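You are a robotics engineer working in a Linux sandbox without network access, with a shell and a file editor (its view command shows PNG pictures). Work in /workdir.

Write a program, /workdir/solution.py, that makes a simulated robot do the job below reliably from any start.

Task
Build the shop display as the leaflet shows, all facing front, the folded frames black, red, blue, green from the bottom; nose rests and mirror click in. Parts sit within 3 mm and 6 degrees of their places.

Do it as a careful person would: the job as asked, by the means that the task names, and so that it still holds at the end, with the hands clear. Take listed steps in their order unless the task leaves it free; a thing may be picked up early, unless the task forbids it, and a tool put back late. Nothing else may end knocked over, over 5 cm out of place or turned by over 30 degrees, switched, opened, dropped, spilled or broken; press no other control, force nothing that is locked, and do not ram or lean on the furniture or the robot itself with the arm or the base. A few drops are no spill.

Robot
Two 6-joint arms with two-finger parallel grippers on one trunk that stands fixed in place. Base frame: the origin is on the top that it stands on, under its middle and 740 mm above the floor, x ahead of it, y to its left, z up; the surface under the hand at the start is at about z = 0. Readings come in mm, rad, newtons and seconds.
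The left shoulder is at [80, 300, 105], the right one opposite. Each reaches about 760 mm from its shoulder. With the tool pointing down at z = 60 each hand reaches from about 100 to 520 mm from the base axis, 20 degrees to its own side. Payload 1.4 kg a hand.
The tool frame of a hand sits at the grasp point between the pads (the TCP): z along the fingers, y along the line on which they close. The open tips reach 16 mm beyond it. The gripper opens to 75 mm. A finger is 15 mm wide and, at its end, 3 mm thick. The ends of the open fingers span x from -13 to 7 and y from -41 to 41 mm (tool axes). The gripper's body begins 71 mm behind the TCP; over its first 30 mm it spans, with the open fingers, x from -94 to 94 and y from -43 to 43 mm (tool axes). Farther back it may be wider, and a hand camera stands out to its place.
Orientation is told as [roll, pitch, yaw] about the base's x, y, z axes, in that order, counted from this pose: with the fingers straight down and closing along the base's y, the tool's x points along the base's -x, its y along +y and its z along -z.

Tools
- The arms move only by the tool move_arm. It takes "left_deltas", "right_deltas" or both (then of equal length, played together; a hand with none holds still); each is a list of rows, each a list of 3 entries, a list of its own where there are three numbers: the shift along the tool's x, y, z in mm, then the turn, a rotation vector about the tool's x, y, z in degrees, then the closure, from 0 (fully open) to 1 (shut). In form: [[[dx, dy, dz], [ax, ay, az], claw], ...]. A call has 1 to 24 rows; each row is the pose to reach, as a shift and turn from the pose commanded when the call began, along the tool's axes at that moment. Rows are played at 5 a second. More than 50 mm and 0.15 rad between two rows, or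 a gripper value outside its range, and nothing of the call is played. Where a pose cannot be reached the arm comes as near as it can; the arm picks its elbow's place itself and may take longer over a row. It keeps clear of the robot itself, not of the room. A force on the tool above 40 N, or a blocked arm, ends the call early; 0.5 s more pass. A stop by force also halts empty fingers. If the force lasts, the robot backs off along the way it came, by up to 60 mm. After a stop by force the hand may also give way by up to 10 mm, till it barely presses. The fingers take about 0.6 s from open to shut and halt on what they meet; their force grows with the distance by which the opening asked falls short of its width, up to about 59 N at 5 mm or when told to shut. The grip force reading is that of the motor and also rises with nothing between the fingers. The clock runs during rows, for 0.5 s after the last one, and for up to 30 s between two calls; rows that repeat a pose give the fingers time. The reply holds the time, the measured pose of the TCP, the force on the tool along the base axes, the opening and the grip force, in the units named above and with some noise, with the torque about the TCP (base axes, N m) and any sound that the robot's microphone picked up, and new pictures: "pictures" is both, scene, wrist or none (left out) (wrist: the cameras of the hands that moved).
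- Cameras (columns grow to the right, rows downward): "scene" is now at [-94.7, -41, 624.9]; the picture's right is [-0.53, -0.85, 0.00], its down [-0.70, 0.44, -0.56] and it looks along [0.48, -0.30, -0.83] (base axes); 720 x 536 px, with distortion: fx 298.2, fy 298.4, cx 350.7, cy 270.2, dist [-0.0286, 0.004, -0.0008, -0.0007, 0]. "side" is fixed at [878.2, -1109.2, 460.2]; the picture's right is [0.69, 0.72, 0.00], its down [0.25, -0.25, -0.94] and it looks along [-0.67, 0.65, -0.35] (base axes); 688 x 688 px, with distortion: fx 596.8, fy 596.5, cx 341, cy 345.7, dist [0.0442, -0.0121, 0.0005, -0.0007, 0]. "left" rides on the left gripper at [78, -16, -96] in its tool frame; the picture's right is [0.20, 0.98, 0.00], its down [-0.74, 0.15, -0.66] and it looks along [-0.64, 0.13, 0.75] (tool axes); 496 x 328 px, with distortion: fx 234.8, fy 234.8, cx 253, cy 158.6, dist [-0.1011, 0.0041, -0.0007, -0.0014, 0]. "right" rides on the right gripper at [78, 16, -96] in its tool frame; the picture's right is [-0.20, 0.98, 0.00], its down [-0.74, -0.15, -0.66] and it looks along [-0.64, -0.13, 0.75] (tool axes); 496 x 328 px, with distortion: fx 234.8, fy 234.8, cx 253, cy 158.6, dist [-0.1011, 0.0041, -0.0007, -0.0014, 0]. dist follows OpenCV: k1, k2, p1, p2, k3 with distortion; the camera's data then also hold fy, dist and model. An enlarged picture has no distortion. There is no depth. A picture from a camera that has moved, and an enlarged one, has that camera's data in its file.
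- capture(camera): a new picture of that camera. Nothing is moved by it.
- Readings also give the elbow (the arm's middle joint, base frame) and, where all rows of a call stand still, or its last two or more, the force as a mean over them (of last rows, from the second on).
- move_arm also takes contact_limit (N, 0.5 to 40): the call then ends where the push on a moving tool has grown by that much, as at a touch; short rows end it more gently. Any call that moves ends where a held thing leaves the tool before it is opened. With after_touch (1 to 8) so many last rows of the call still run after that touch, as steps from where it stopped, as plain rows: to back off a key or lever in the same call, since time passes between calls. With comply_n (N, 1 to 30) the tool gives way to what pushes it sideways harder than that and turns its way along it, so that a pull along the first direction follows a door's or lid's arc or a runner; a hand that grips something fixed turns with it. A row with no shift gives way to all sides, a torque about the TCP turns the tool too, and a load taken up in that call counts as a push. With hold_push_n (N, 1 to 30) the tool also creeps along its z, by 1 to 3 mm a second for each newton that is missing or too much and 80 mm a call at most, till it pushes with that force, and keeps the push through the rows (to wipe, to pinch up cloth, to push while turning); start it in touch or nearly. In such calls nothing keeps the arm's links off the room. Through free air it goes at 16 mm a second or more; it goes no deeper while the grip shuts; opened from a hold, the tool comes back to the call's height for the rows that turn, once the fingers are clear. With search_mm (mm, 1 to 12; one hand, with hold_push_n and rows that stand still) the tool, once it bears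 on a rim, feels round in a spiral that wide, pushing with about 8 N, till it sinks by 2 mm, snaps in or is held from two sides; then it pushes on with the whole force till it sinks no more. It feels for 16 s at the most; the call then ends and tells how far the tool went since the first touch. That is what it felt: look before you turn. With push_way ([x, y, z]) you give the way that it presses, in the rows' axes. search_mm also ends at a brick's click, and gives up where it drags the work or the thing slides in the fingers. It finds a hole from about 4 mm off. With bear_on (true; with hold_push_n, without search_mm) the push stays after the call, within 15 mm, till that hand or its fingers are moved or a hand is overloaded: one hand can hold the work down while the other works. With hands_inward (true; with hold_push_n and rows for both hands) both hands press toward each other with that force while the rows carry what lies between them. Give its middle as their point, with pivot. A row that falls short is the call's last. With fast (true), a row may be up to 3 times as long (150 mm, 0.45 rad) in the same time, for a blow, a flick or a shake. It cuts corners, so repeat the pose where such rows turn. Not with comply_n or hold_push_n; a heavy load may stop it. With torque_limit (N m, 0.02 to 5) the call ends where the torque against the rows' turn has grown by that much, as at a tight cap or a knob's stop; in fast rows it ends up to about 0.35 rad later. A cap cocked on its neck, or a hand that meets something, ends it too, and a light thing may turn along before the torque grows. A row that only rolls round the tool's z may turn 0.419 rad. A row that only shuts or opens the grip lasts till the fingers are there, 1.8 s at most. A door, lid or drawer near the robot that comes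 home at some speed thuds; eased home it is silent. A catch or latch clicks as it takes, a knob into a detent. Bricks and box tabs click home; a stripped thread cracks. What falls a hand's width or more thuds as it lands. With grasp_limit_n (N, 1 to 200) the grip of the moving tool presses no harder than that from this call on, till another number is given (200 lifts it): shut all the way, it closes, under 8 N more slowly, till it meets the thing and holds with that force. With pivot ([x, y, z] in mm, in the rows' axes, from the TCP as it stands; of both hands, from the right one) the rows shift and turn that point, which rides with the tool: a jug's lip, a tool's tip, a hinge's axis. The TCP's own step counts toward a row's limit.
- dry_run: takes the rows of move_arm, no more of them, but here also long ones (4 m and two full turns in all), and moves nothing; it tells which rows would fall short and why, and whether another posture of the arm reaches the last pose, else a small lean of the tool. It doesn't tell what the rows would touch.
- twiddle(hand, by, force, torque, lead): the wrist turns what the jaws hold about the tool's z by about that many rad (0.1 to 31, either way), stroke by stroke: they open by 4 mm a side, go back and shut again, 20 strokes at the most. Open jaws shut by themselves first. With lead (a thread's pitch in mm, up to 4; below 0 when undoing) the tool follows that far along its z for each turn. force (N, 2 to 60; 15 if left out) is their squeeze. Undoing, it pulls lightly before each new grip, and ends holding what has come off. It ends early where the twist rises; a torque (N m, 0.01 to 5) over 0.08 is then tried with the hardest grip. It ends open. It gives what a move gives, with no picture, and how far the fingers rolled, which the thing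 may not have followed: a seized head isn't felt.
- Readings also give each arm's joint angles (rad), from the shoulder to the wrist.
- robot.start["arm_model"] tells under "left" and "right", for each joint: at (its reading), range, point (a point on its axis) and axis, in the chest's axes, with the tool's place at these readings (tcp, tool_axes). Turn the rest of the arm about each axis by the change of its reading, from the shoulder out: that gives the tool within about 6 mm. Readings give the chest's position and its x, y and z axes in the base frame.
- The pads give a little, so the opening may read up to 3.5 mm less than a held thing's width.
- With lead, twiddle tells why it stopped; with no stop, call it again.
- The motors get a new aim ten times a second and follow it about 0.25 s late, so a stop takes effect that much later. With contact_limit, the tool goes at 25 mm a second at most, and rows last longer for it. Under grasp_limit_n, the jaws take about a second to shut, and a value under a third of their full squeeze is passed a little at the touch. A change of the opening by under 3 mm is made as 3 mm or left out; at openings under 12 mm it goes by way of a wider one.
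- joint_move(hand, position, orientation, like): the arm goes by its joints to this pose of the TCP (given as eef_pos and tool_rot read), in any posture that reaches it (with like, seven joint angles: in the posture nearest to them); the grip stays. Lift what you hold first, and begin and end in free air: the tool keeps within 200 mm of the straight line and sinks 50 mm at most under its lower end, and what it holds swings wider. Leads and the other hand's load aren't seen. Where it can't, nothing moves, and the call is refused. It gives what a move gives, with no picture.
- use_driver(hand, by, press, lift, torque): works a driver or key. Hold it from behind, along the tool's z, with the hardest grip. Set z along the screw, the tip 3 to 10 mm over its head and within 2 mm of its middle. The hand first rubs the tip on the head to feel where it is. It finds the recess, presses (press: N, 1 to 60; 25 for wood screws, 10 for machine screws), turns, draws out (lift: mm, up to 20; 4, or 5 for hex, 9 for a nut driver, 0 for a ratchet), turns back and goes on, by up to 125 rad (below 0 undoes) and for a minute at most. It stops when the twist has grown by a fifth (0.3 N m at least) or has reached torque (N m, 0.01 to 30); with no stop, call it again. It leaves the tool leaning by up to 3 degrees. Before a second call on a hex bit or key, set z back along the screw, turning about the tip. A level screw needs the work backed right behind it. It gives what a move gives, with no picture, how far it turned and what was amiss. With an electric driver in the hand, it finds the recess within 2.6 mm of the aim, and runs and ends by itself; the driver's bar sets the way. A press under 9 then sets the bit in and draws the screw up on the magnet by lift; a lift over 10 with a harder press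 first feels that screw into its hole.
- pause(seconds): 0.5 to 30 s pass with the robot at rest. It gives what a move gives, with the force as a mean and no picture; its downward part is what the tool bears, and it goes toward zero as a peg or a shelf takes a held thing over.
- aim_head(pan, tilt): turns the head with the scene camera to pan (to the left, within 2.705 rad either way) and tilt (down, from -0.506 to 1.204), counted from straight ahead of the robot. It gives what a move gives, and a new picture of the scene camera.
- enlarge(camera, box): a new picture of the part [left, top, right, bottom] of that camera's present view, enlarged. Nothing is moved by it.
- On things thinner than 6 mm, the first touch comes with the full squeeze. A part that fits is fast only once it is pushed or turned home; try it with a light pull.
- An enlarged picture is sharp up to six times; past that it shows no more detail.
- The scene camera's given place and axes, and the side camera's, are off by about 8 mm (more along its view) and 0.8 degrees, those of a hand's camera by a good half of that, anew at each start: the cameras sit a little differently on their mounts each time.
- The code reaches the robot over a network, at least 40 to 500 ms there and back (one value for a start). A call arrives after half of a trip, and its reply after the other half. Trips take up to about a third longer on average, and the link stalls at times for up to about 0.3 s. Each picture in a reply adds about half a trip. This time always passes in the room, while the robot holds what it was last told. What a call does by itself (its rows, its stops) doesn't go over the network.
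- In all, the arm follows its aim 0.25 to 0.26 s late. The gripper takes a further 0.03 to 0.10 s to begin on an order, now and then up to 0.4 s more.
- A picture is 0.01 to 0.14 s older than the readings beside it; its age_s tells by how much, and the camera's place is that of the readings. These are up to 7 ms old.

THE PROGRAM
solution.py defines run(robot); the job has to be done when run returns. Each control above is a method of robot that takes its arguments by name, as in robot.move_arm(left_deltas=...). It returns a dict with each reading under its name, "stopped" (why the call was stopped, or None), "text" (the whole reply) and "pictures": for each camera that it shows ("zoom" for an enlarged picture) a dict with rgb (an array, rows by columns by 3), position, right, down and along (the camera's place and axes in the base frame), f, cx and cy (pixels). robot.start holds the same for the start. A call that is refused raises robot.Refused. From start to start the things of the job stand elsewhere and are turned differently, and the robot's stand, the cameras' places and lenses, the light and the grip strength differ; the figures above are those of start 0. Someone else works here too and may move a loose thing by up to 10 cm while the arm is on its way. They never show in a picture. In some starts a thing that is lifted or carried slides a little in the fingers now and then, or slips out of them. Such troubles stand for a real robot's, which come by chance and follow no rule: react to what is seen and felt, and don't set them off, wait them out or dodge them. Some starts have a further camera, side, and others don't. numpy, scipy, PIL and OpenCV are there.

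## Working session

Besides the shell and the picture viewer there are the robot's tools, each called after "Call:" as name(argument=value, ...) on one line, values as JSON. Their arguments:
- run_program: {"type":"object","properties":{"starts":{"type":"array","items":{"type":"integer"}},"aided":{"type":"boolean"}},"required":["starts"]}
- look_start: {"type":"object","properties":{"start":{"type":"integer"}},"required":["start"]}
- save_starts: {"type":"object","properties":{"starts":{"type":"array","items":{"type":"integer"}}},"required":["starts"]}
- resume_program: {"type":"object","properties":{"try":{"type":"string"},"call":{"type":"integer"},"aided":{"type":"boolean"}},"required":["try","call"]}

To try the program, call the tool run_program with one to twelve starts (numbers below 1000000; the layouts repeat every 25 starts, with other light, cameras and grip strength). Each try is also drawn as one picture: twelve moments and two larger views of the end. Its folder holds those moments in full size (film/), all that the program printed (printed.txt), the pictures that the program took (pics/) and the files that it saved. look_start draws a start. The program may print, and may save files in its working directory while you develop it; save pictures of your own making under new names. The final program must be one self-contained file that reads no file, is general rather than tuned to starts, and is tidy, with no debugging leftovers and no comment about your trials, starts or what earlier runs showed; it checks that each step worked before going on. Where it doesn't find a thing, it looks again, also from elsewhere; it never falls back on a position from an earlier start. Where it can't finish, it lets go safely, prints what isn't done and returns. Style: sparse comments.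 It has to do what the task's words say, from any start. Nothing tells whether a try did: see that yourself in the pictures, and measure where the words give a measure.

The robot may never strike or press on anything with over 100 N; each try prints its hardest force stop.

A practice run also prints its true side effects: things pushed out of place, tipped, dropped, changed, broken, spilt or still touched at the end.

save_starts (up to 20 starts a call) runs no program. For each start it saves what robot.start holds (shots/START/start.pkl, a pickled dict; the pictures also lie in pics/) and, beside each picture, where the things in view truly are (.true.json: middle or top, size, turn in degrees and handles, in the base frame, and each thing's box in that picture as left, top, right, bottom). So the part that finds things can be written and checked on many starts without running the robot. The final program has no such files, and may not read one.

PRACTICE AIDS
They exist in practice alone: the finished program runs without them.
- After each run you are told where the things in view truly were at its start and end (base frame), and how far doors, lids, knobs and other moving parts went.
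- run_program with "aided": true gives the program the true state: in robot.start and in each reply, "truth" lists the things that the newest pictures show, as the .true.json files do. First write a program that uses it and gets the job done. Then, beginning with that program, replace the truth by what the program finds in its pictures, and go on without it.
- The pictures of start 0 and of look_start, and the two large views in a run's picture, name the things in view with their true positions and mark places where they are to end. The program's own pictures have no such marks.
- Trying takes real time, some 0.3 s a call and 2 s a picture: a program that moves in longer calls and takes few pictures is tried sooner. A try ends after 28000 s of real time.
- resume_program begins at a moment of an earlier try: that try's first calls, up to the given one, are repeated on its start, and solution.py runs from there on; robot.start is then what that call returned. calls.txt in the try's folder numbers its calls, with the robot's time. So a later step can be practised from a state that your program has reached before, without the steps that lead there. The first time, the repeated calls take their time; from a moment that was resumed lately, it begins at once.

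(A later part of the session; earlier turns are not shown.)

View /workdir/tmp/m.png

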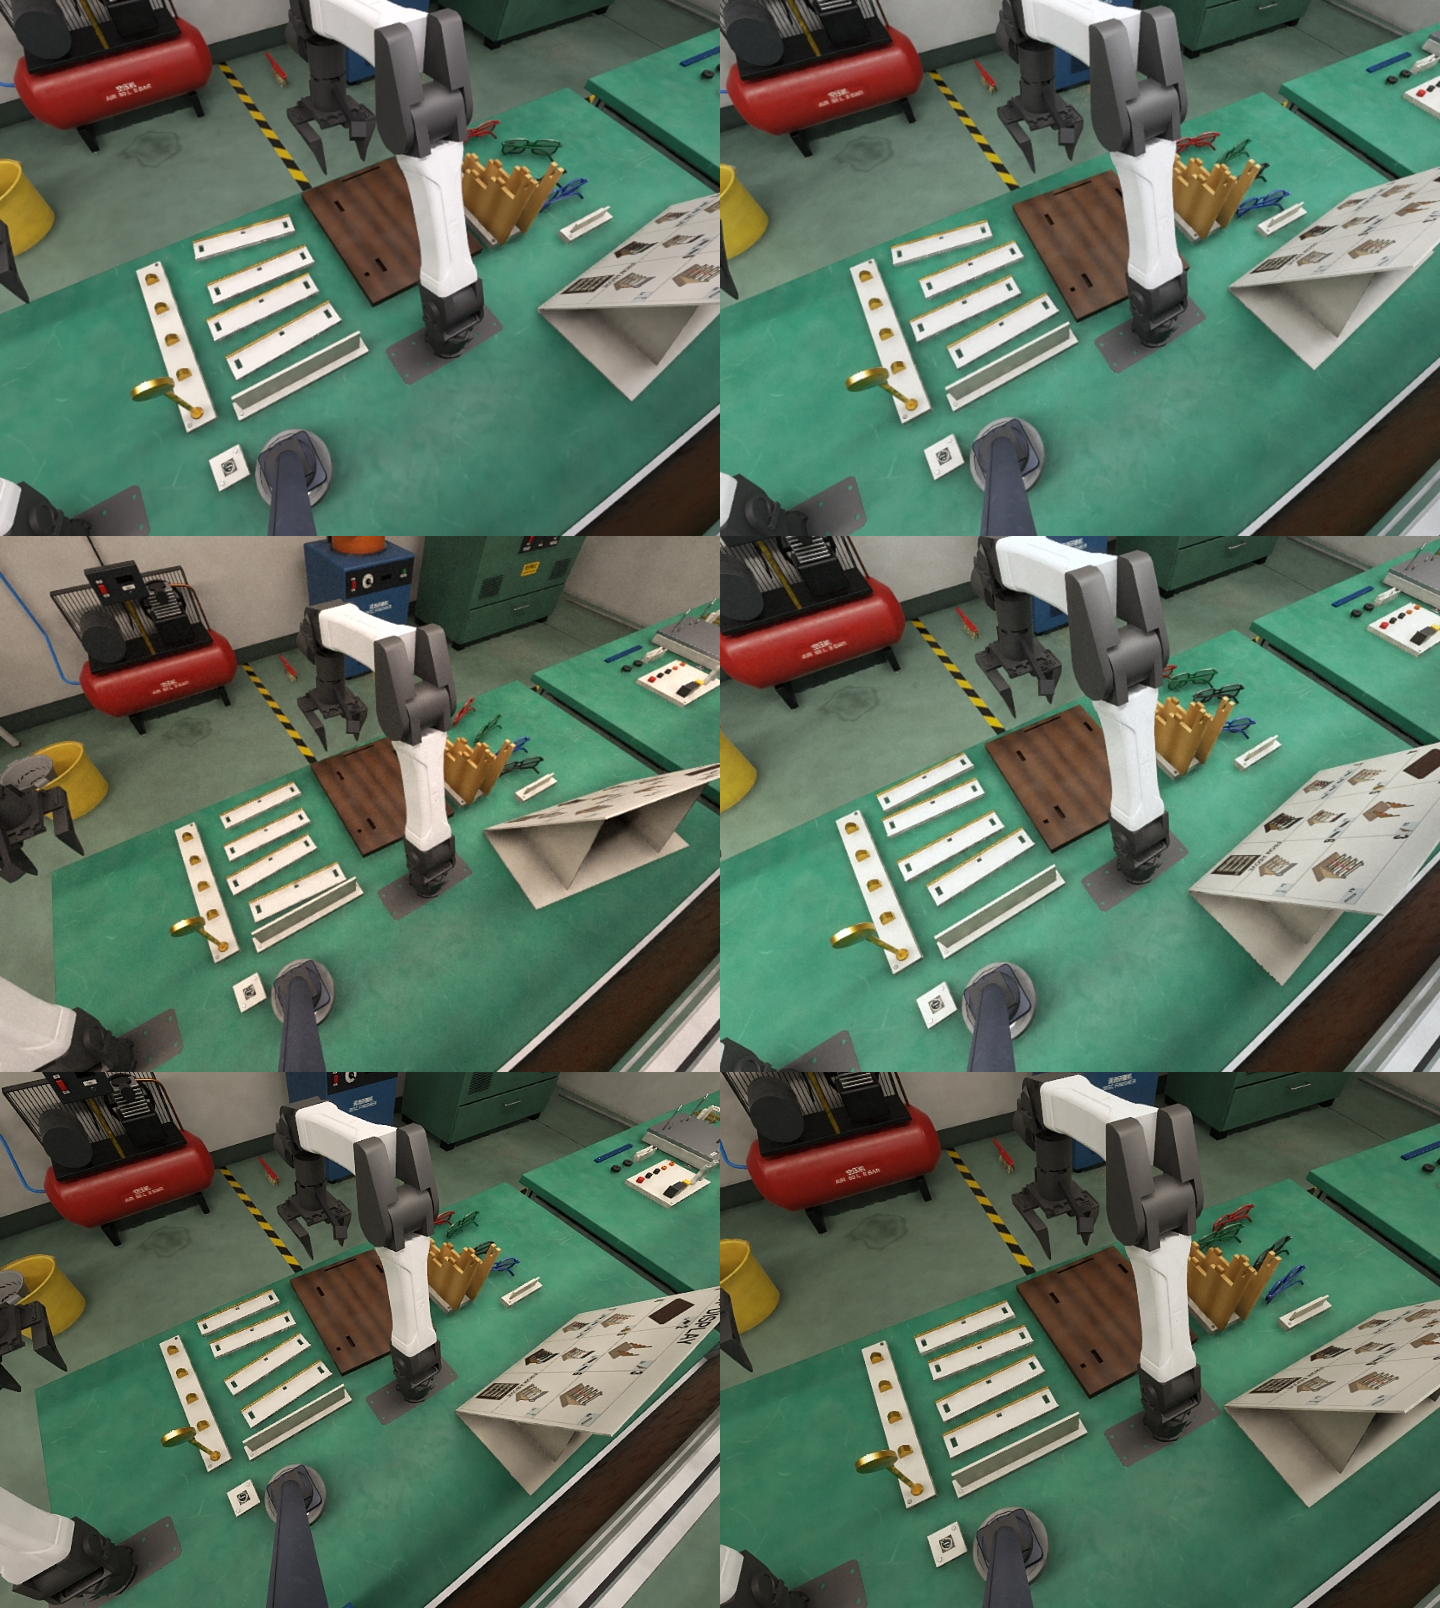

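Call:
run_program(starts=[0], aided=true)

```text
start 0: the program ran to its end; ended at 6 s after 11 calls; force stops 0; side effects: none; picture: runs/002_start0/film.png
truly, at the start (base frame, mm): display plinth middle [316.0, -324.0, 10.0], turned 90.0 degrees; stepped side panel middle [283.0, -558.0, 91.0], turned 90.0 degrees; stepped side panel middle [283.0, -502.0, 91.0], turned 90.0 degrees; display shelf middle [400.0, -73.0, 6.0], turned 90.0 degrees; new square frame middle [275.0, -717.0, 21.0], turned 95.0 degrees; display shelf middle [336.0, -60.0, 6.0], turned 90.0 degrees; new oval frame middle [434.0, -629.0, 20.0], turned 92.0 degrees; display shelf middle [274.0, -72.0, 6.0], turned 89.0 degrees; new round frame middle [227.0, -694.0, 23.0], turned 79.0 degrees; display shelf middle [193.0, -58.0, 6.0], turned 88.0 degrees; new square frame middle [362.0, -717.0, 21.0], turned 94.0 degrees; header board middle [115.0, -65.0, 38.0], turned 90.0 degrees; name plate middle [115.0, -685.0, 21.0], turned 90.0 degrees; nose rest middle [205.0, 95.0, 20.0], turned 90.0 degrees; nose rest middle [270.0, 95.0, 20.0], turned 90.0 degrees; nose rest middle [335.0, 95.0, 20.0], turned 90.0 degrees
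truly, at the end (base frame, mm): display plinth middle [316.0, -324.0, 10.0], turned 90.0 degrees; stepped side panel middle [283.0, -558.0, 91.0], turned 90.0 degrees; stepped side panel middle [283.0, -502.0, 91.0], turned 90.0 degrees; display shelf middle [400.0, -73.0, 6.0], turned 90.0 degrees; new square frame middle [275.0, -717.0, 21.0], turned 95.0 degrees; display shelf middle [336.0, -60.0, 6.0], turned 90.0 degrees; new oval frame middle [434.0, -629.0, 20.0], turned 92.0 degrees; display shelf middle [274.0, -72.0, 6.0], turned 89.0 degrees; new round frame middle [227.0, -694.0, 23.0], turned 79.0 degrees; display shelf middle [193.0, -58.0, 6.0], turned 88.0 degrees; new square frame middle [362.0, -717.0, 21.0], turned 94.0 degrees; header board middle [115.0, -65.0, 38.0], turned 90.0 degrees; name plate middle [115.0, -685.0, 21.0], turned 90.0 degrees; nose rest middle [205.0, 95.0, 20.0], turned 90.0 degrees; nose rest middle [270.0, 95.0, 20.0], turned 90.0 degrees; nose rest middle [335.0, 95.0, 20.0], turned 90.0 degrees
0.6944, 0.7196, 0.    ]), 'down': array([ 0.2542, -0.2453, -0.9355]), 'along': array([-0.6732,  0.6496, -0.3532]), 'f': 3443.7, 'cx': 1946.8, 'cy': 606.0, 'age_s': 0.045} None
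l2 (688, 688, 3) {'position': array([  878.2, -1109.2,   460.2]), 'right': array([0.6944, 0.7196, 0.    ]), 'down': array([ 0.2542, -0.2453, -0.9355]), 'along': array([-0.6732,  0.6496, -0.3532]), 'f': 3432.1, 'cx': 1435.1, 'cy': 663.1, 'age_s': 0.05} None
l3 (688, 688, 3) {'position': array([  878.2, -1109.2,   460.2]), 'right': array([0.6944, 0.7196, 0.    ]), 'down': array([ 0.2542, -0.2453, -0.9355]), 'along': array([-0.6732,  0.6496, -0.3532]), 'f': 3425.3, 'cx': 1035.6, 'cy': 663.2, 'age_s': 0.032} None
l4 (688, 688, 3) {'position': array([  878.2, -1109.2,   460.2]), 'right': array([0.6944, 0.7196, 0.    ]), 'down': array([ 0.2542, -0.2453, -0.9355]), 'along': array([-0.6732,  0.6496, -0.3532]), 'f': 3439.0, 'cx': 1776.4, 'cy': 204.9, 'age_s': 0.027} None
l5 (688, 688, 3) {'position': array([  878.2, -1109.2,   460.2]), 'right': array([0.6944, 0.7196, 0.    ]), 'down': array([ 0.2542, -0.2453, -0.9355]), 'along': array([-0.6732,  0.6496, -0.3532]), 'f': 3427.6, 'cx': 1320.5, 'cy': 261.9, 'age_s': 0.032} None
l6 (688, 688, 3) {'position': array([  878.2, -1109.2,   460.2]), 'right': array([0.6944, 0.7196, 0.    ]), 'down': array([ 0.2542, -0.2453, -0.9355]), 'along': array([-0.6732,  0.6496, -0.3532]), 'f': 3423.0, 'cx': 978.4, 'cy': 319.2, 'age_s': 0.037} None
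panels (688, 688, 3) {'position': array([  878.2, -1109.2,   460.2]), 'right': array([0.6944, 0.7196, 0.    ]), 'down': array([ 0.2542, -0.2453, -0.9355]), 'along': array([-0.6732,  0.6496, -0.3532]), 'f': 2283.1, 'cx': 309.4, 'cy': 232.1, 'age_s': 0.042} None
frames (688, 688, 3) {'position': array([  878.2, -1109.2,   460.2]), 'right': array([0.6944, 0.7196, 0.    ]), 'down': array([ 0.2542, -0.2453, -0.9355]), 'along': array([-0.6732,  0.6496, -0.3532]), 'f': 1584.5, 'cx': 478.2, 'cy': 54.9, 'age_s': 0.034} None
rest (688, 688, 3) {'position': array([  878.2, -1109.2,   460.2]), 'right': array([0.6944, 0.7196, 0.    ]), 'down': array([ 0.2542, -0.2453, -0.9355]), 'along': array([-0.6732,  0.6496, -0.3532]), 'f': 1713.2, 'cx': -165.9, 'cy': 360.3, 'age_s': 0.039} None
parts (540, 720, 3) {'position': array([-94.7, -41. , 624.9]), 'right': array([-0.5318, -0.8469,  0.    ]), 'down': array([-0.7005,  0.4399, -0.562 ]), 'along': array([ 0.4759, -0.2989, -0.8272]), 'f': 717.7, 'cx': 595.1, 'cy': 97.5, 'age_s': 0.033} None
```

```bash
cd /workdir; ls runs/002_start0 runs/002_start0/*/ ; cd runs/002_start0; python3 -c "
import cv2, numpy as np
ims=[cv2.imread(f'l{i}.png') for i in range(1,7)]
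cv2.imwrite('/workdir/tmp/m.png',np.vstack([np.hstack(ims[0:3]),np.hstack(ims[3:6])]))
"; cat calls.txt
```

```text
runs/002_start0:
calls.txt
film
film.png
frames.png
l1.png
l2.png
l3.png
l4.png
l5.png
l6.png
leaflet.png
panels.png
parts.png
pics
printed.txt
rest.png
solution.py

runs/002_start0/film/:
00_0s.png
01_0s.png
02_0s.png
03_5s.png
04_5s.png
05_5s.png
06_5s.png
07_5s.png
08_5s.png
09_6s.png
10_6s.png
11_6s.png

runs/002_start0/pics/:
000_left.json
000_left.png
000_right.json
000_right.png
000_scene.json
000_scene.png
000_side.json
000_side.png
001_zoom.json
001_zoom.png
002_zoom.json
002_zoom.png
003_zoom.json
003_zoom.png
004_zoom.json
004_zoom.png
005_zoom.json
005_zoom.png
006_zoom.json
006_zoom.png
007_zoom.json
007_zoom.png
008_zoom.json
008_zoom.png
009_zoom.json
009_zoom.png
010_zoom.json
010_zoom.png
012_zoom.json
012_zoom.png
1 0.2 s enlarge
2 0.7 s enlarge
3 1.3 s enlarge
4 1.9 s enlarge
5 2.4 s enlarge
6 3.0 s enlarge
7 3.6 s enlarge
8 4.1 s enlarge
9 4.7 s enlarge
10 5.3 s enlarge
11 5.9 s enlarge
```

View /workdir/tmp/m.png

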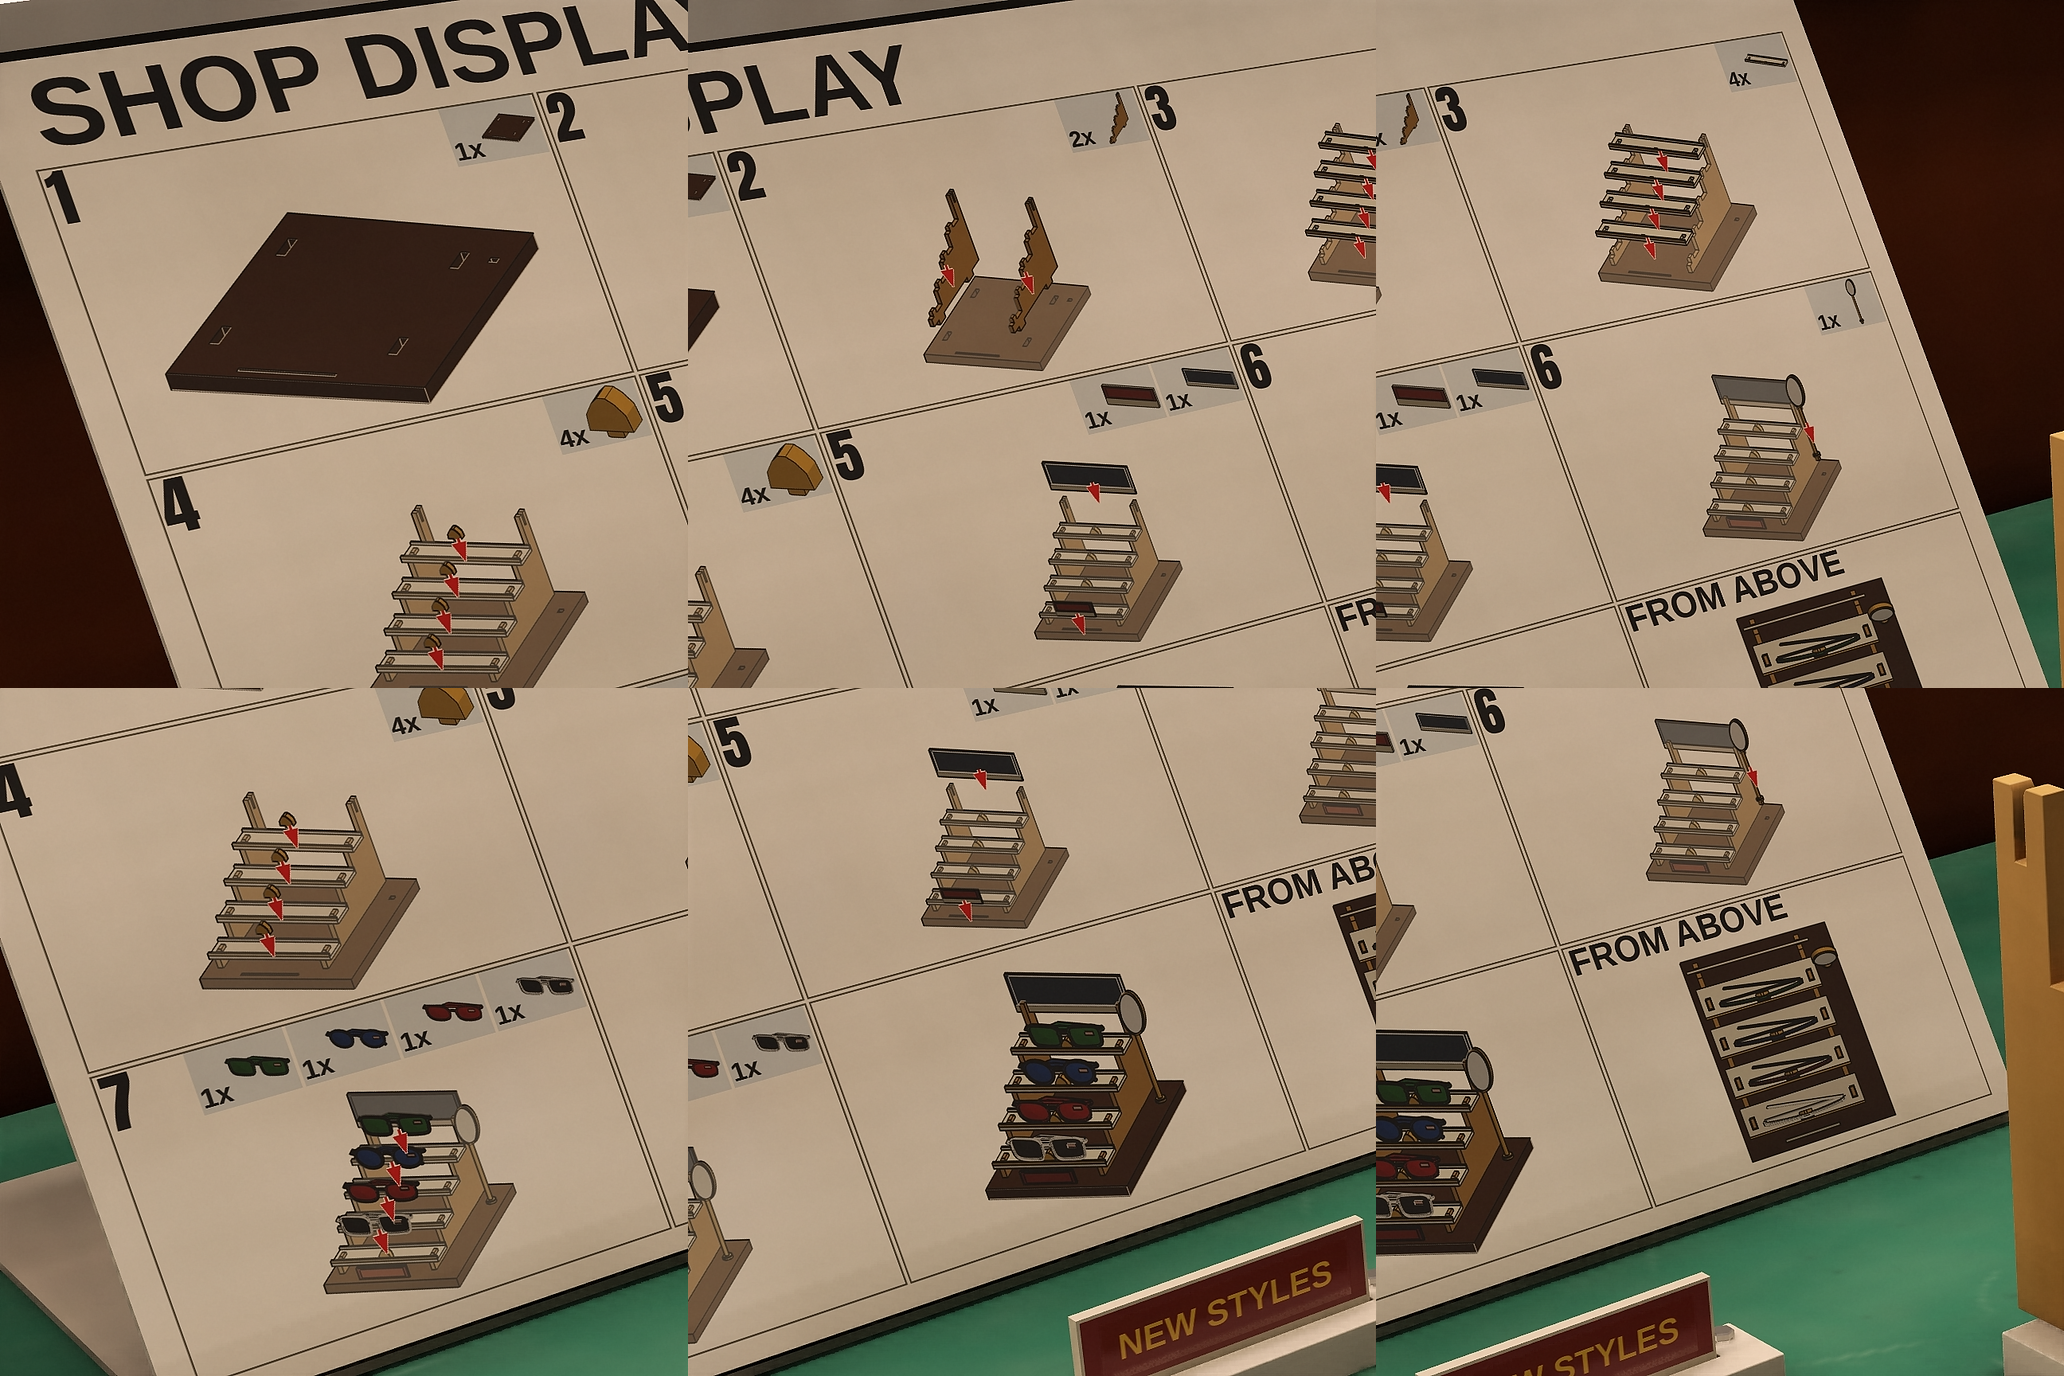

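```bash
cd /workdir/runs/002_start0; python3 -c "
import cv2, numpy as np
ims=[cv2.imread(f'{i}.png') for i in ['panels','frames','rest','parts']]
H=max(i.shape[0] for i in ims);W=max(i.shape[1] for i in ims)
ims=[cv2.copyMakeBorder(i,0,H-i.shape[0],0,W-i.shape[1],0) for i in ims]
cv2.imwrite('/workdir/tmp/m.png',np.vstack([np.hstack(ims[0:2]),np.hstack(ims[2:4])]))
"
```

```text
(no output)
```

View /workdir/tmp/m.png

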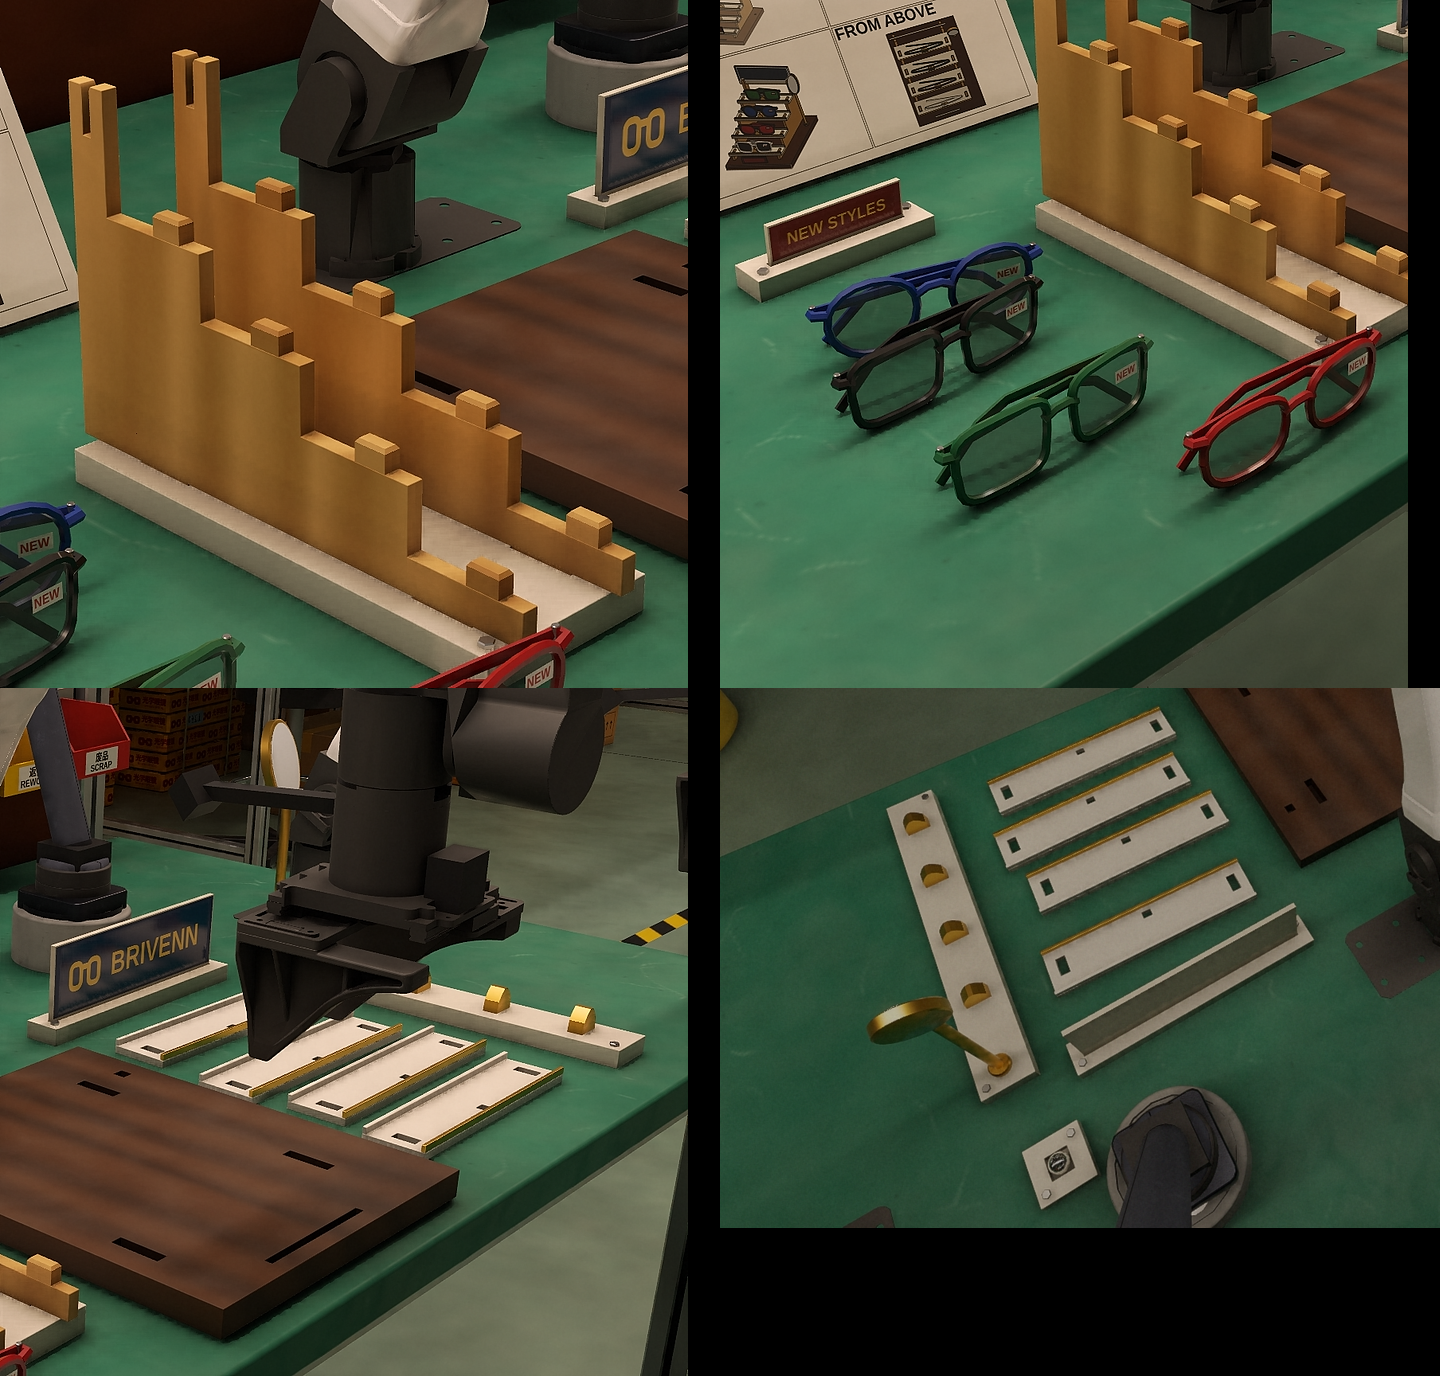

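View /workdir/runs/002_start0/film.png

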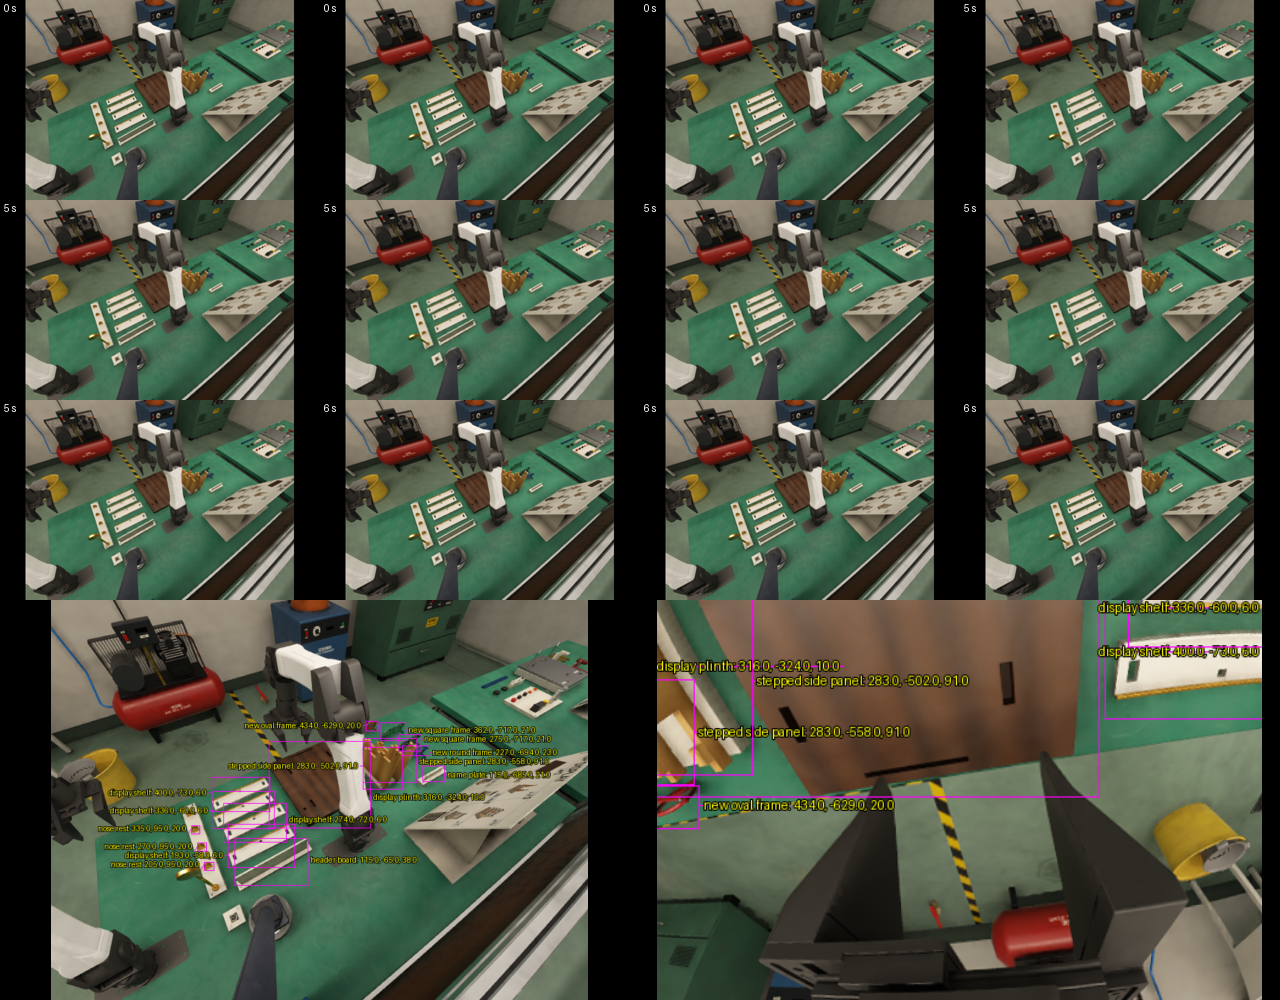

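```bash
cd /workdir; python3 - <<'E'
import pickle, json, glob, numpy as np
np.set_printoptions(precision=4, suppress=True, linewidth=200)
for i in range(12):
    d=pickle.load(open(f'shots/{i}/start.pkl','rb'))
    T=json.load(open(f'shots/{i}/pics/000_scene.true.json'))['things']
    print(i, d['right_eef_pos'], d['right_tool_rot'], d['left_eef_pos'], d['chest position'], d['head pan, tilt'], list(d['pictures']))
    print('    ', [(c, p['rgb'].shape[:2], p['f'], p['cx'], p['cy']) for c,p in d['pictures'].items()], d['pictures']['scene']['position'])
    print('    ', [(t['name'].split()[-2][:3]+t['name'].split()[-1][:3], *[int(x) for x in t['centre'][:2]], int(t['yaw'])) for t in T])
E
```

```text
0 [398.4, -294.9, 124.8] [0.009, 0.007, -0.005] [397.3, 293.6, 117.7] [-0.0, 0.0, 104.9] [-0.56, 0.974] ['scene', 'right', 'left', 'side']
     [('scene', (536, 720), 298.2, 350.7, 270.2), ('right', (328, 496), 234.8, 253.0, 158.6), ('left', (328, 496), 234.8, 253.0, 158.6), ('side', (688, 688), 596.8, 341.0, 345.7)] [-94.7 -41.  624.9]
     [('displi', 316, -324, 90), ('sidpan', 283, -558, 90), ('sidpan', 283, -502, 90), ('disshe', 400, -73, 90), ('squfra', 275, -717, 95), ('disshe', 336, -60, 90), ('ovafra', 434, -629, 92), ('disshe', 274, -72, 89), ('roufra', 227, -694, 79), ('disshe', 193, -58, 88), ('squfra', 362, -717, 94), ('heaboa', 115, -65, 90), ('nampla', 115, -685, 90), ('nosres', 205, 95, 90), ('nosres', 270, 95, 90), ('nosres', 335, 95, 90)]
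1 [397.5, -294.5, 124.8] [0.01, 0.011, -0.005] [397.7, 294.6, 106.2] [-0.1, -0.0, 104.9] [-0.499, 1.019] ['scene', 'right', 'left', 'side']
     [('scene', (536, 720), 392.5, 350.7, 270.2), ('right', (328, 496), 234.8, 253.0, 158.6), ('left', (328, 496), 234.8, 253.0, 158.6), ('side', (688, 688), 919.3, 341.0, 345.7)] [-95.1 -35.4 621.6]
     [('displi', 313, -344, 90), ('sidpan', 283, -558, 90), ('sidpan', 283, -502, 90), ('disshe', 420, -84, 81), ('squfra', 236, -670, 89), ('disshe', 325, -82, 88), ('ovafra', 430, -654, 90), ('disshe', 262, -60, 90), ('roufra', 193, -688, 91), ('disshe', 188, -67, 93), ('squfra', 331, -733, 59), ('heaboa', 115, -65, 90), ('nampla', 115, -685, 90), ('nosres', 205, 95, 90), ('nosres', 270, 95, 90), ('nosres', 335, 95, 90)]
2 [397.5, -294.7, 124.7] [0.009, 0.012, -0.002] [397.1, 294.4, 117.1] [-0.1, -0.1, 105.0] [-0.534, 1.009] ['scene', 'right', 'left', 'side']
     [('scene', (536, 720), 376.9, 350.7, 270.2), ('right', (328, 496), 234.8, 253.0, 158.6), ('left', (328, 496), 234.8, 253.0, 158.6), ('side', (688, 688), 689.2, 341.0, 345.7)] [-95.7 -38.  622.3]
     [('displi', 272, -322, 86), ('sidpan', 283, -558, 90), ('sidpan', 283, -502, 90), ('disshe', 415, -53, 81), ('squfra', 235, -694, 94), ('disshe', 328, -81, 88), ('ovafra', 386, -671, 80), ('disshe', 257, -40, 89), ('roufra', 165, -667, 80), ('disshe', 186, -80, 92), ('squfra', 309, -719, 101), ('heaboa', 115, -65, 90), ('nampla', 115, -685, 90), ('nosres', 205, 95, 90), ('nosres', 270, 95, 90), ('nosres', 335, 95, 90)]
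3 [397.7, -294.0, 125.0] [0.01, 0.01, -0.002] [395.6, 293.7, 118.5] [-0.0, 0.0, 105.1] [-0.522, 0.958] ['scene', 'right', 'left', 'side']
     [('scene', (536, 720), 321.2, 350.7, 270.2), ('right', (328, 496), 234.8, 253.0, 158.6), ('left', (328, 496), 234.8, 253.0, 158.6), ('side', (688, 688), 907.1, 341.0, 345.7)] [-92.1 -39.  626.2]
     [('displi', 308, -345, 87), ('sidpan', 283, -558, 90), ('sidpan', 283, -502, 90), ('disshe', 413, -79, 92), ('squfra', 183, -691, 75), ('disshe', 328, -63, 91), ('ovafra', 421, -715, 113), ('disshe', 255, -45, 94), ('roufra', 237, -717, 91), ('disshe', 171, -66, 87), ('squfra', 330, -725, 106), ('heaboa', 115, -65, 90), ('nampla', 115, -685, 90), ('nosres', 205, 95, 90), ('nosres', 270, 95, 90), ('nosres', 335, 95, 90)]
4 [398.1, -294.5, 125.8] [0.009, 0.007, -0.002] [397.6, 293.4, 118.6] [-0.0, 0.0, 104.8] [-0.593, 1.023] ['scene', 'right', 'left', 'side']
     [('scene', (536, 720), 364.3, 350.7, 270.2), ('right', (328, 496), 234.8, 253.0, 158.6), ('left', (328, 496), 234.8, 253.0, 158.6), ('side', (688, 688), 853.5, 341.0, 345.7)] [-98.9 -41.2 621.3]
     [('displi', 302, -313, 87), ('sidpan', 283, -558, 90), ('sidpan', 283, -502, 90), ('disshe', 438, -61, 92), ('squfra', 289, -734, 72), ('disshe', 371, -51, 87), ('ovafra', 425, -647, 82), ('disshe', 277, -45, 90), ('roufra', 200, -668, 67), ('disshe', 211, -73, 93), ('squfra', 363, -723, 73), ('heaboa', 115, -65, 90), ('nampla', 115, -685, 90), ('nosres', 205, 95, 90), ('nosres', 270, 95, 90), ('nosres', 335, 95, 90)]
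5 [397.6, -295.0, 125.2] [0.011, 0.009, -0.005] [397.1, 294.0, 118.1] [0.1, 0.2, 105.0] [-0.557, 1.011] ['scene', 'right', 'left', 'side']
     [('scene', (536, 720), 327.0, 350.7, 270.2), ('right', (328, 496), 234.8, 253.0, 158.6), ('left', (328, 496), 234.8, 253.0, 158.6), ('side', (688, 688), 919.3, 341.0, 345.7)] [-96.6 -39.3 622.2]
     [('displi', 294, -319, 85), ('sidpan', 283, -558, 90), ('sidpan', 283, -502, 90), ('disshe', 432, -68, 89), ('squfra', 273, -665, 87), ('disshe', 357, -72, 86), ('ovafra', 424, -660, 89), ('disshe', 270, -70, 97), ('roufra', 205, -673, 74), ('disshe', 187, -74, 95), ('squfra', 377, -720, 98), ('heaboa', 115, -65, 90), ('nampla', 115, -685, 90), ('nosres', 205, 95, 90), ('nosres', 270, 95, 90), ('nosres', 335, 95, 90)]
6 [398.1, -294.7, 125.9] [0.009, 0.005, -0.005] [398.1, 294.4, 119.9] [0.0, -0.1, 105.0] [-0.476, 0.972] ['scene', 'right', 'left', 'side']
     [('scene', (536, 720), 400.0, 350.7, 270.2), ('right', (328, 496), 234.8, 253.0, 158.6), ('left', (328, 496), 234.8, 253.0, 158.6), ('side', (688, 688), 595.5, 341.0, 345.7)] [-91.4 -35.4 625.1]
     [('displi', 305, -325, 92), ('sidpan', 283, -558, 90), ('sidpan', 283, -502, 90), ('disshe', 403, -73, 90), ('squfra', 269, -733, 103), ('disshe', 333, -79, 88), ('ovafra', 402, -738, 96), ('disshe', 256, -68, 93), ('roufra', 188, -692, 102), ('disshe', 188, -60, 90), ('squfra', 363, -665, 90), ('heaboa', 115, -65, 90), ('nampla', 115, -685, 90), ('nosres', 205, 95, 90), ('nosres', 270, 95, 90), ('nosres', 335, 95, 90)]
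7 [397.7, -295.1, 125.0] [0.01, 0.009, -0.004] [397.3, 294.2, 126.9] [0.0, 0.1, 104.8] [-0.508, 0.977] ['scene', 'right', 'left', 'side']
     [('scene', (536, 720), 327.2, 350.7, 270.2), ('right', (328, 496), 234.8, 253.0, 158.6), ('left', (328, 496), 234.8, 253.0, 158.6), ('side', (688, 688), 807.8, 341.0, 345.7)] [-92.8 -37.3 624.6]
     [('displi', 285, -322, 96), ('sidpan', 283, -558, 90), ('sidpan', 283, -502, 90), ('disshe', 413, -63, 88), ('squfra', 299, -712, 84), ('disshe', 337, -67, 89), ('ovafra', 442, -681, 86), ('disshe', 261, -62, 98), ('roufra', 203, -671, 66), ('disshe', 181, -70, 94), ('squfra', 375, -728, 81), ('heaboa', 115, -65, 90), ('nampla', 115, -685, 90), ('nosres', 205, 95, 90), ('nosres', 270, 95, 90), ('nosres', 335, 95, 90)]
8 [397.9, -294.6, 125.0] [0.01, 0.011, -0.003] [394.5, 294.2, 118.7] [0.1, -0.1, 105.2] [-0.508, 0.953] ['scene', 'right', 'left', 'side']
     [('scene', (536, 720), 373.4, 350.7, 270.2), ('right', (328, 496), 234.8, 253.0, 158.6), ('left', (328, 496), 234.8, 253.0, 158.6), ('side', (688, 688), 854.7, 341.0, 345.7)] [-91.4 -38.2 626.6]
     [('displi', 298, -322, 88), ('sidpan', 283, -558, 90), ('sidpan', 283, -502, 90), ('disshe', 429, -66, 86), ('squfra', 277, -664, 101), ('disshe', 338, -68, 87), ('ovafra', 444, -627, 86), ('disshe', 261, -42, 85), ('roufra', 219, -663, 102), ('disshe', 174, -38, 90), ('squfra', 354, -701, 100), ('heaboa', 115, -65, 90), ('nampla', 115, -685, 90), ('nosres', 205, 95, 90), ('nosres', 270, 95, 90), ('nosres', 335, 95, 90)]
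9 [397.6, -294.1, 124.9] [0.01, 0.011, 0.0] [397.2, 294.2, 117.9] [-0.0, -0.0, 105.1] [-0.391, 0.96] ['scene', 'right', 'left', 'side']
     [('scene', (536, 720), 293.8, 350.7, 270.2), ('right', (328, 496), 234.8, 253.0, 158.6), ('left', (328, 496), 234.8, 253.0, 158.6), ('side', (688, 688), 919.3, 341.0, 345.7)] [-87.8 -29.7 626. ]
     [('displi', 266, -331, 89), ('sidpan', 283, -558, 90), ('sidpan', 283, -502, 90), ('disshe', 410, -67, 96), ('squfra', 261, -698, 71), ('disshe', 329, -76, 85), ('ovafra', 420, -723, 85), ('disshe', 256, -74, 92), ('roufra', 185, -686, 94), ('disshe', 188, -82, 91), ('squfra', 362, -673, 77), ('heaboa', 115, -65, 90), ('nampla', 115, -685, 90), ('nosres', 205, 95, 90), ('nosres', 270, 95, 90), ('nosres', 335, 95, 90)]
10 [398.0, -294.4, 124.7] [0.012, 0.01, -0.002] [395.1, 293.7, 119.2] [-0.1, -0.1, 104.9] [-0.464, 0.981] ['scene', 'right', 'left', 'side']
     [('scene', (536, 720), 302.0, 350.7, 270.2), ('right', (328, 496), 234.8, 253.0, 158.6), ('left', (328, 496), 234.8, 253.0, 158.6), ('side', (688, 688), 894.3, 341.0, 345.7)] [-91.4 -34.4 624.4]
     [('displi', 276, -339, 94), ('sidpan', 283, -558, 90), ('sidpan', 283, -502, 90), ('disshe', 417, -81, 82), ('squfra', 267, -687, 73), ('disshe', 338, -42, 91), ('ovafra', 439, -638, 91), ('disshe', 269, -80, 95), ('roufra', 205, -679, 98), ('disshe', 177, -83, 95), ('squfra', 358, -699, 110), ('heaboa', 115, -65, 90), ('nampla', 115, -685, 90), ('nosres', 205, 95, 90), ('nosres', 270, 95, 90), ('nosres', 335, 95, 90)]
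11 [397.3, -294.4, 124.6] [0.012, 0.012, -0.005] [396.7, 293.7, 116.7] [-0.1, 0.0, 105.1] [-0.557, 0.993] ['scene', 'right', 'left', 'side']
     [('scene', (536, 720), 328.7, 350.7, 270.2), ('right', (328, 496), 234.8, 253.0, 158.6), ('left', (328, 496), 234.8, 253.0, 158.6), ('side', (688, 688), 919.3, 341.0, 345.7)] [-95.6 -40.1 623.5]
     [('displi', 285, -345, 89), ('sidpan', 283, -558, 90), ('sidpan', 283, -502, 90), ('disshe', 432, -50, 87), ('squfra', 308, -711, 93), ('disshe', 340, -110, 95), ('ovafra', 416, -703, 118), ('disshe', 259, -69, 92), ('roufra', 203, -668, 83), ('disshe', 195, -48, 90), ('squfra', 271, -738, 93), ('heaboa', 115, -65, 90), ('nampla', 115, -685, 90), ('nosres', 205, 95, 90), ('nosres', 270, 95, 90), ('nosres', 335, 95, 90)]
```

```bash
mkdir -p /workdir/src /workdir/exp; cd /workdir; cat > src/a_kin.py <<'E'
import math
import numpy as np
import cv2
from scipy.spatial.transform import Rotation

DOWN = np.diag([-1.0, 1.0, -1.0])
MOVING = [0, 1, 3, 4, 5, 6]


def unit(v):
    v = np.asarray(v, float)
    return v / np.linalg.norm(v)


def rot(v):
    return cv2.Rodrigues(np.asarray(v, float).reshape(3))[0]


def rotvec(R):
    return Rotation.from_matrix(R).as_rotvec()


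def rx(deg):
    return rot([math.radians(deg), 0, 0])


def ry(deg):
    return rot([0, math.radians(deg), 0])


def rz(deg):
    return rot([0, 0, math.radians(deg)])


def pose(p=(0, 0, 0), R=None):
    T = np.eye(4)
    T[:3, 3] = p
    if R is not None:
        T[:3, :3] = R
    return T


def inv(T):
    return pose(-T[:3, :3].T @ T[:3, 3], T[:3, :3].T)


def apply(T, p):
    return np.asarray(p, float) @ T[:3, :3].T + T[:3, 3]


def ortho(R):
    u, _, v = np.linalg.svd(R)
    return u @ v


def gap(A, B):
    """Shift and turn that lead from pose A to pose B, in their common frame."""
    return np.r_[B[:3, 3] - A[:3, 3], rotvec(B[:3, :3] @ A[:3, :3].T)]


def nudge(T, d):
    return pose(T[:3, 3] + d[:3], rot(d[3:]) @ T[:3, :3])


def heading(T):
    return math.degrees(math.atan2(T[1, 0] - T[0, 1], T[0, 0] + T[1, 1]))


class Chain:
    """Kinematics of one arm."""

    def __init__(self, model, chest):
        self.at = np.array(model['at'])[MOVING]
        self.low, self.high = np.array(model['range'])[MOVING].T
        self.point = np.array(model['point'])[MOVING] + chest
        self.axis = np.array([unit(model['axis'][i]) for i in MOVING])
        self.tool = pose(np.array(model['tcp']) + chest, ortho(np.array(model['tool_axes']).T))

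    def frames(self, q):
        T, points, axes = np.eye(4), [], []
        for p, a, d in zip(self.point, self.axis, q - self.at):
            points.append(apply(T, p))
            axes.append(T[:3, :3] @ a)
            R = rot(a * d)
            T = T @ pose(p - R @ p, R)
        return T @ self.tool, np.array(points), np.array(axes)

    def fk(self, q):
        return self.frames(q)[0]

    def jacobian(self, q):
        T, points, axes = self.frames(q)
        return T, np.vstack([np.cross(axes, T[:3, 3] - points).T, axes.T])

    def ik(self, goal, q, bounded=True):
        """Joint angles nearest to the goal, and the miss in mm (a degree counts as 3.5 mm)."""
        weight = np.array([1, 1, 1, 200, 200, 200.0])
        q = np.array(q, float)
        for _ in range(60):
            T, J = self.jacobian(q)
            e = gap(T, goal) * weight
            J = J * weight[:, None]
            step = np.linalg.solve(J.T @ J + 20 * np.eye(6), J.T @ e)
            if bounded:
                held = ((q <= self.low) & (step < 0)) | ((q >= self.high) & (step > 0))
                if held.any():
                    J[:, held] = 0
                    step = np.linalg.solve(J.T @ J + 20 * np.eye(6), J.T @ e)
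            size = np.abs(step).max()
            q = q + step * min(1, 0.3 / max(size, 1e-9))
            if bounded:
                q = np.clip(q, self.low, self.high)
            if size < 2e-6:
                break
        return q, float(np.linalg.norm(gap(self.fk(q), goal) * weight))

    def solve(self, goal):
        """Like ik, from an elbow-up posture that faces the goal."""
        wrist = apply(goal, [-44, 0, -170]) - self.point[0]
        turn = math.atan2(wrist[1], wrist[0]) * self.axis[0][2]
        q = np.array([turn, 0.4, 1.3, 1.0, 1.57, 0.0])
        T, _, axes = self.frames(q)
        q[5] = np.clip(rotvec(goal[:3, :3] @ T[:3, :3].T) @ axes[5], -2, 2)
        return self.ik(goal, q)

    def margin(self, q):
        return float(min((q - self.low).min(), (self.high - q).min()))
E
cat > exp/t1.py <<'E'
import sys; sys.path.insert(0,'/workdir/src')
from a_kin import *
import pickle
np.set_printoptions(precision=3, suppress=True, linewidth=200)
d=pickle.load(open('/workdir/shots/0/start.pkl','rb'))
C={s:Chain(d['arm_model'][s],np.array(d['chest position'])) for s in ('left','right')}
for s in C:
    c=C[s]
    q=np.array([0,0,np.pi/2,np.pi/2,np.pi/2,0])
    T,p,a=c.frames(q); print(s); print(T); print(p); print(a)
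for i in range(1,5):
    d2=pickle.load(open(f'/workdir/shots/{i}/start.pkl','rb'))
    for s in C:
        c=Chain(d2['arm_model'][s],np.array(d2['chest position']))
        T,p,a=c.frames(np.array([0,0,np.pi/2,np.pi/2,np.pi/2,0])); print(i,s,T[:3,3],rotvec(T[:3,:3]@DOWN.T))
c=C['right']
print('max z tool down, yaw 0 / 90 / -90')
for x in (130,160,190,220,260,300,350,400,450,480):
  out=[]
  for yaw in (0,90,-90):
    zs=[z for z in range(0,300,5) if c.solve(pose([x,-324,z],rz(yaw)@DOWN))[1]<0.1]
    out.append((zs[0],zs[-1]) if zs else None)
  print(x,out)
E
python3 exp/t1.py
```

```text
left
[[ -1.      0.      0.    281.042]
 [  0.      1.     -0.    299.977]
 [ -0.     -0.     -1.    188.646]
 [  0.      0.      0.      1.   ]]
[[ 60.    300.     64.   ]
 [ 80.001 300.002 104.9  ]
 [ 79.978 300.013 368.91 ]
 [324.983 299.963 428.925]
 [364.543 299.96  354.962]
 [324.968 300.046 319.622]]
[[ 0.  0. -1.]
 [-0.  1.  0.]
 [-0.  1. -0.]
 [-0.  1.  0.]
 [ 1.  0.  0.]
 [-0.  0.  1.]]
right
[[  -1.       0.       0.     280.941]
 [   0.       1.      -0.    -299.99 ]
 [  -0.      -0.      -1.     188.634]
 [   0.       0.       0.       1.   ]]
[[  60.    -300.      64.   ]
 [  80.001 -299.978  104.9  ]
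 [  79.934 -299.981  368.96 ]
 [ 324.968 -300.019  428.975]
 [ 364.414 -299.965  354.962]
 [ 324.972 -300.025  319.671]]
[[ 0.  0.  1.]
 [ 0.  1.  0.]
 [ 0.  1.  0.]
 [ 0.  1.  0.]
 [-1. -0. -0.]
 [ 0. -0. -1.]]
1 left [280.884 299.976 188.61 ] [ 0. -0. -0.]
1 right [ 280.843 -299.97   188.627] [-0.  0.  0.]
2 left [280.867 299.86  188.693] [0. 0. 0.]
2 right [ 280.852 -300.13   188.789] [-0.  0. -0.]
3 left [280.96  300.004 188.793] [ 0. -0.  0.]
3 right [ 280.96  -300.049  188.843] [-0. -0. -0.]
4 left [281.016 300.007 188.498] [ 0.  0. -0.]
4 right [ 280.964 -300.     188.559] [0. 0. 0.]
max z tool down, yaw 0 / 90 / -90
130 [(0, 130), (0, 95), (0, 115)]
160 [(0, 150), (0, 120), (0, 135)]
190 [(0, 160), (0, 140), (0, 150)]
220 [(0, 170), (0, 155), (0, 160)]
260 [(0, 175), (0, 170), (0, 170)]
300 [(0, 175), (0, 175), (0, 175)]
350 [(0, 170), (0, 175), (0, 175)]
400 [(0, 150), (0, 165), (0, 165)]
450 [(0, 120), (0, 145), (0, 145)]
480 [(0, 90), (0, 130), (0, 125)]
```

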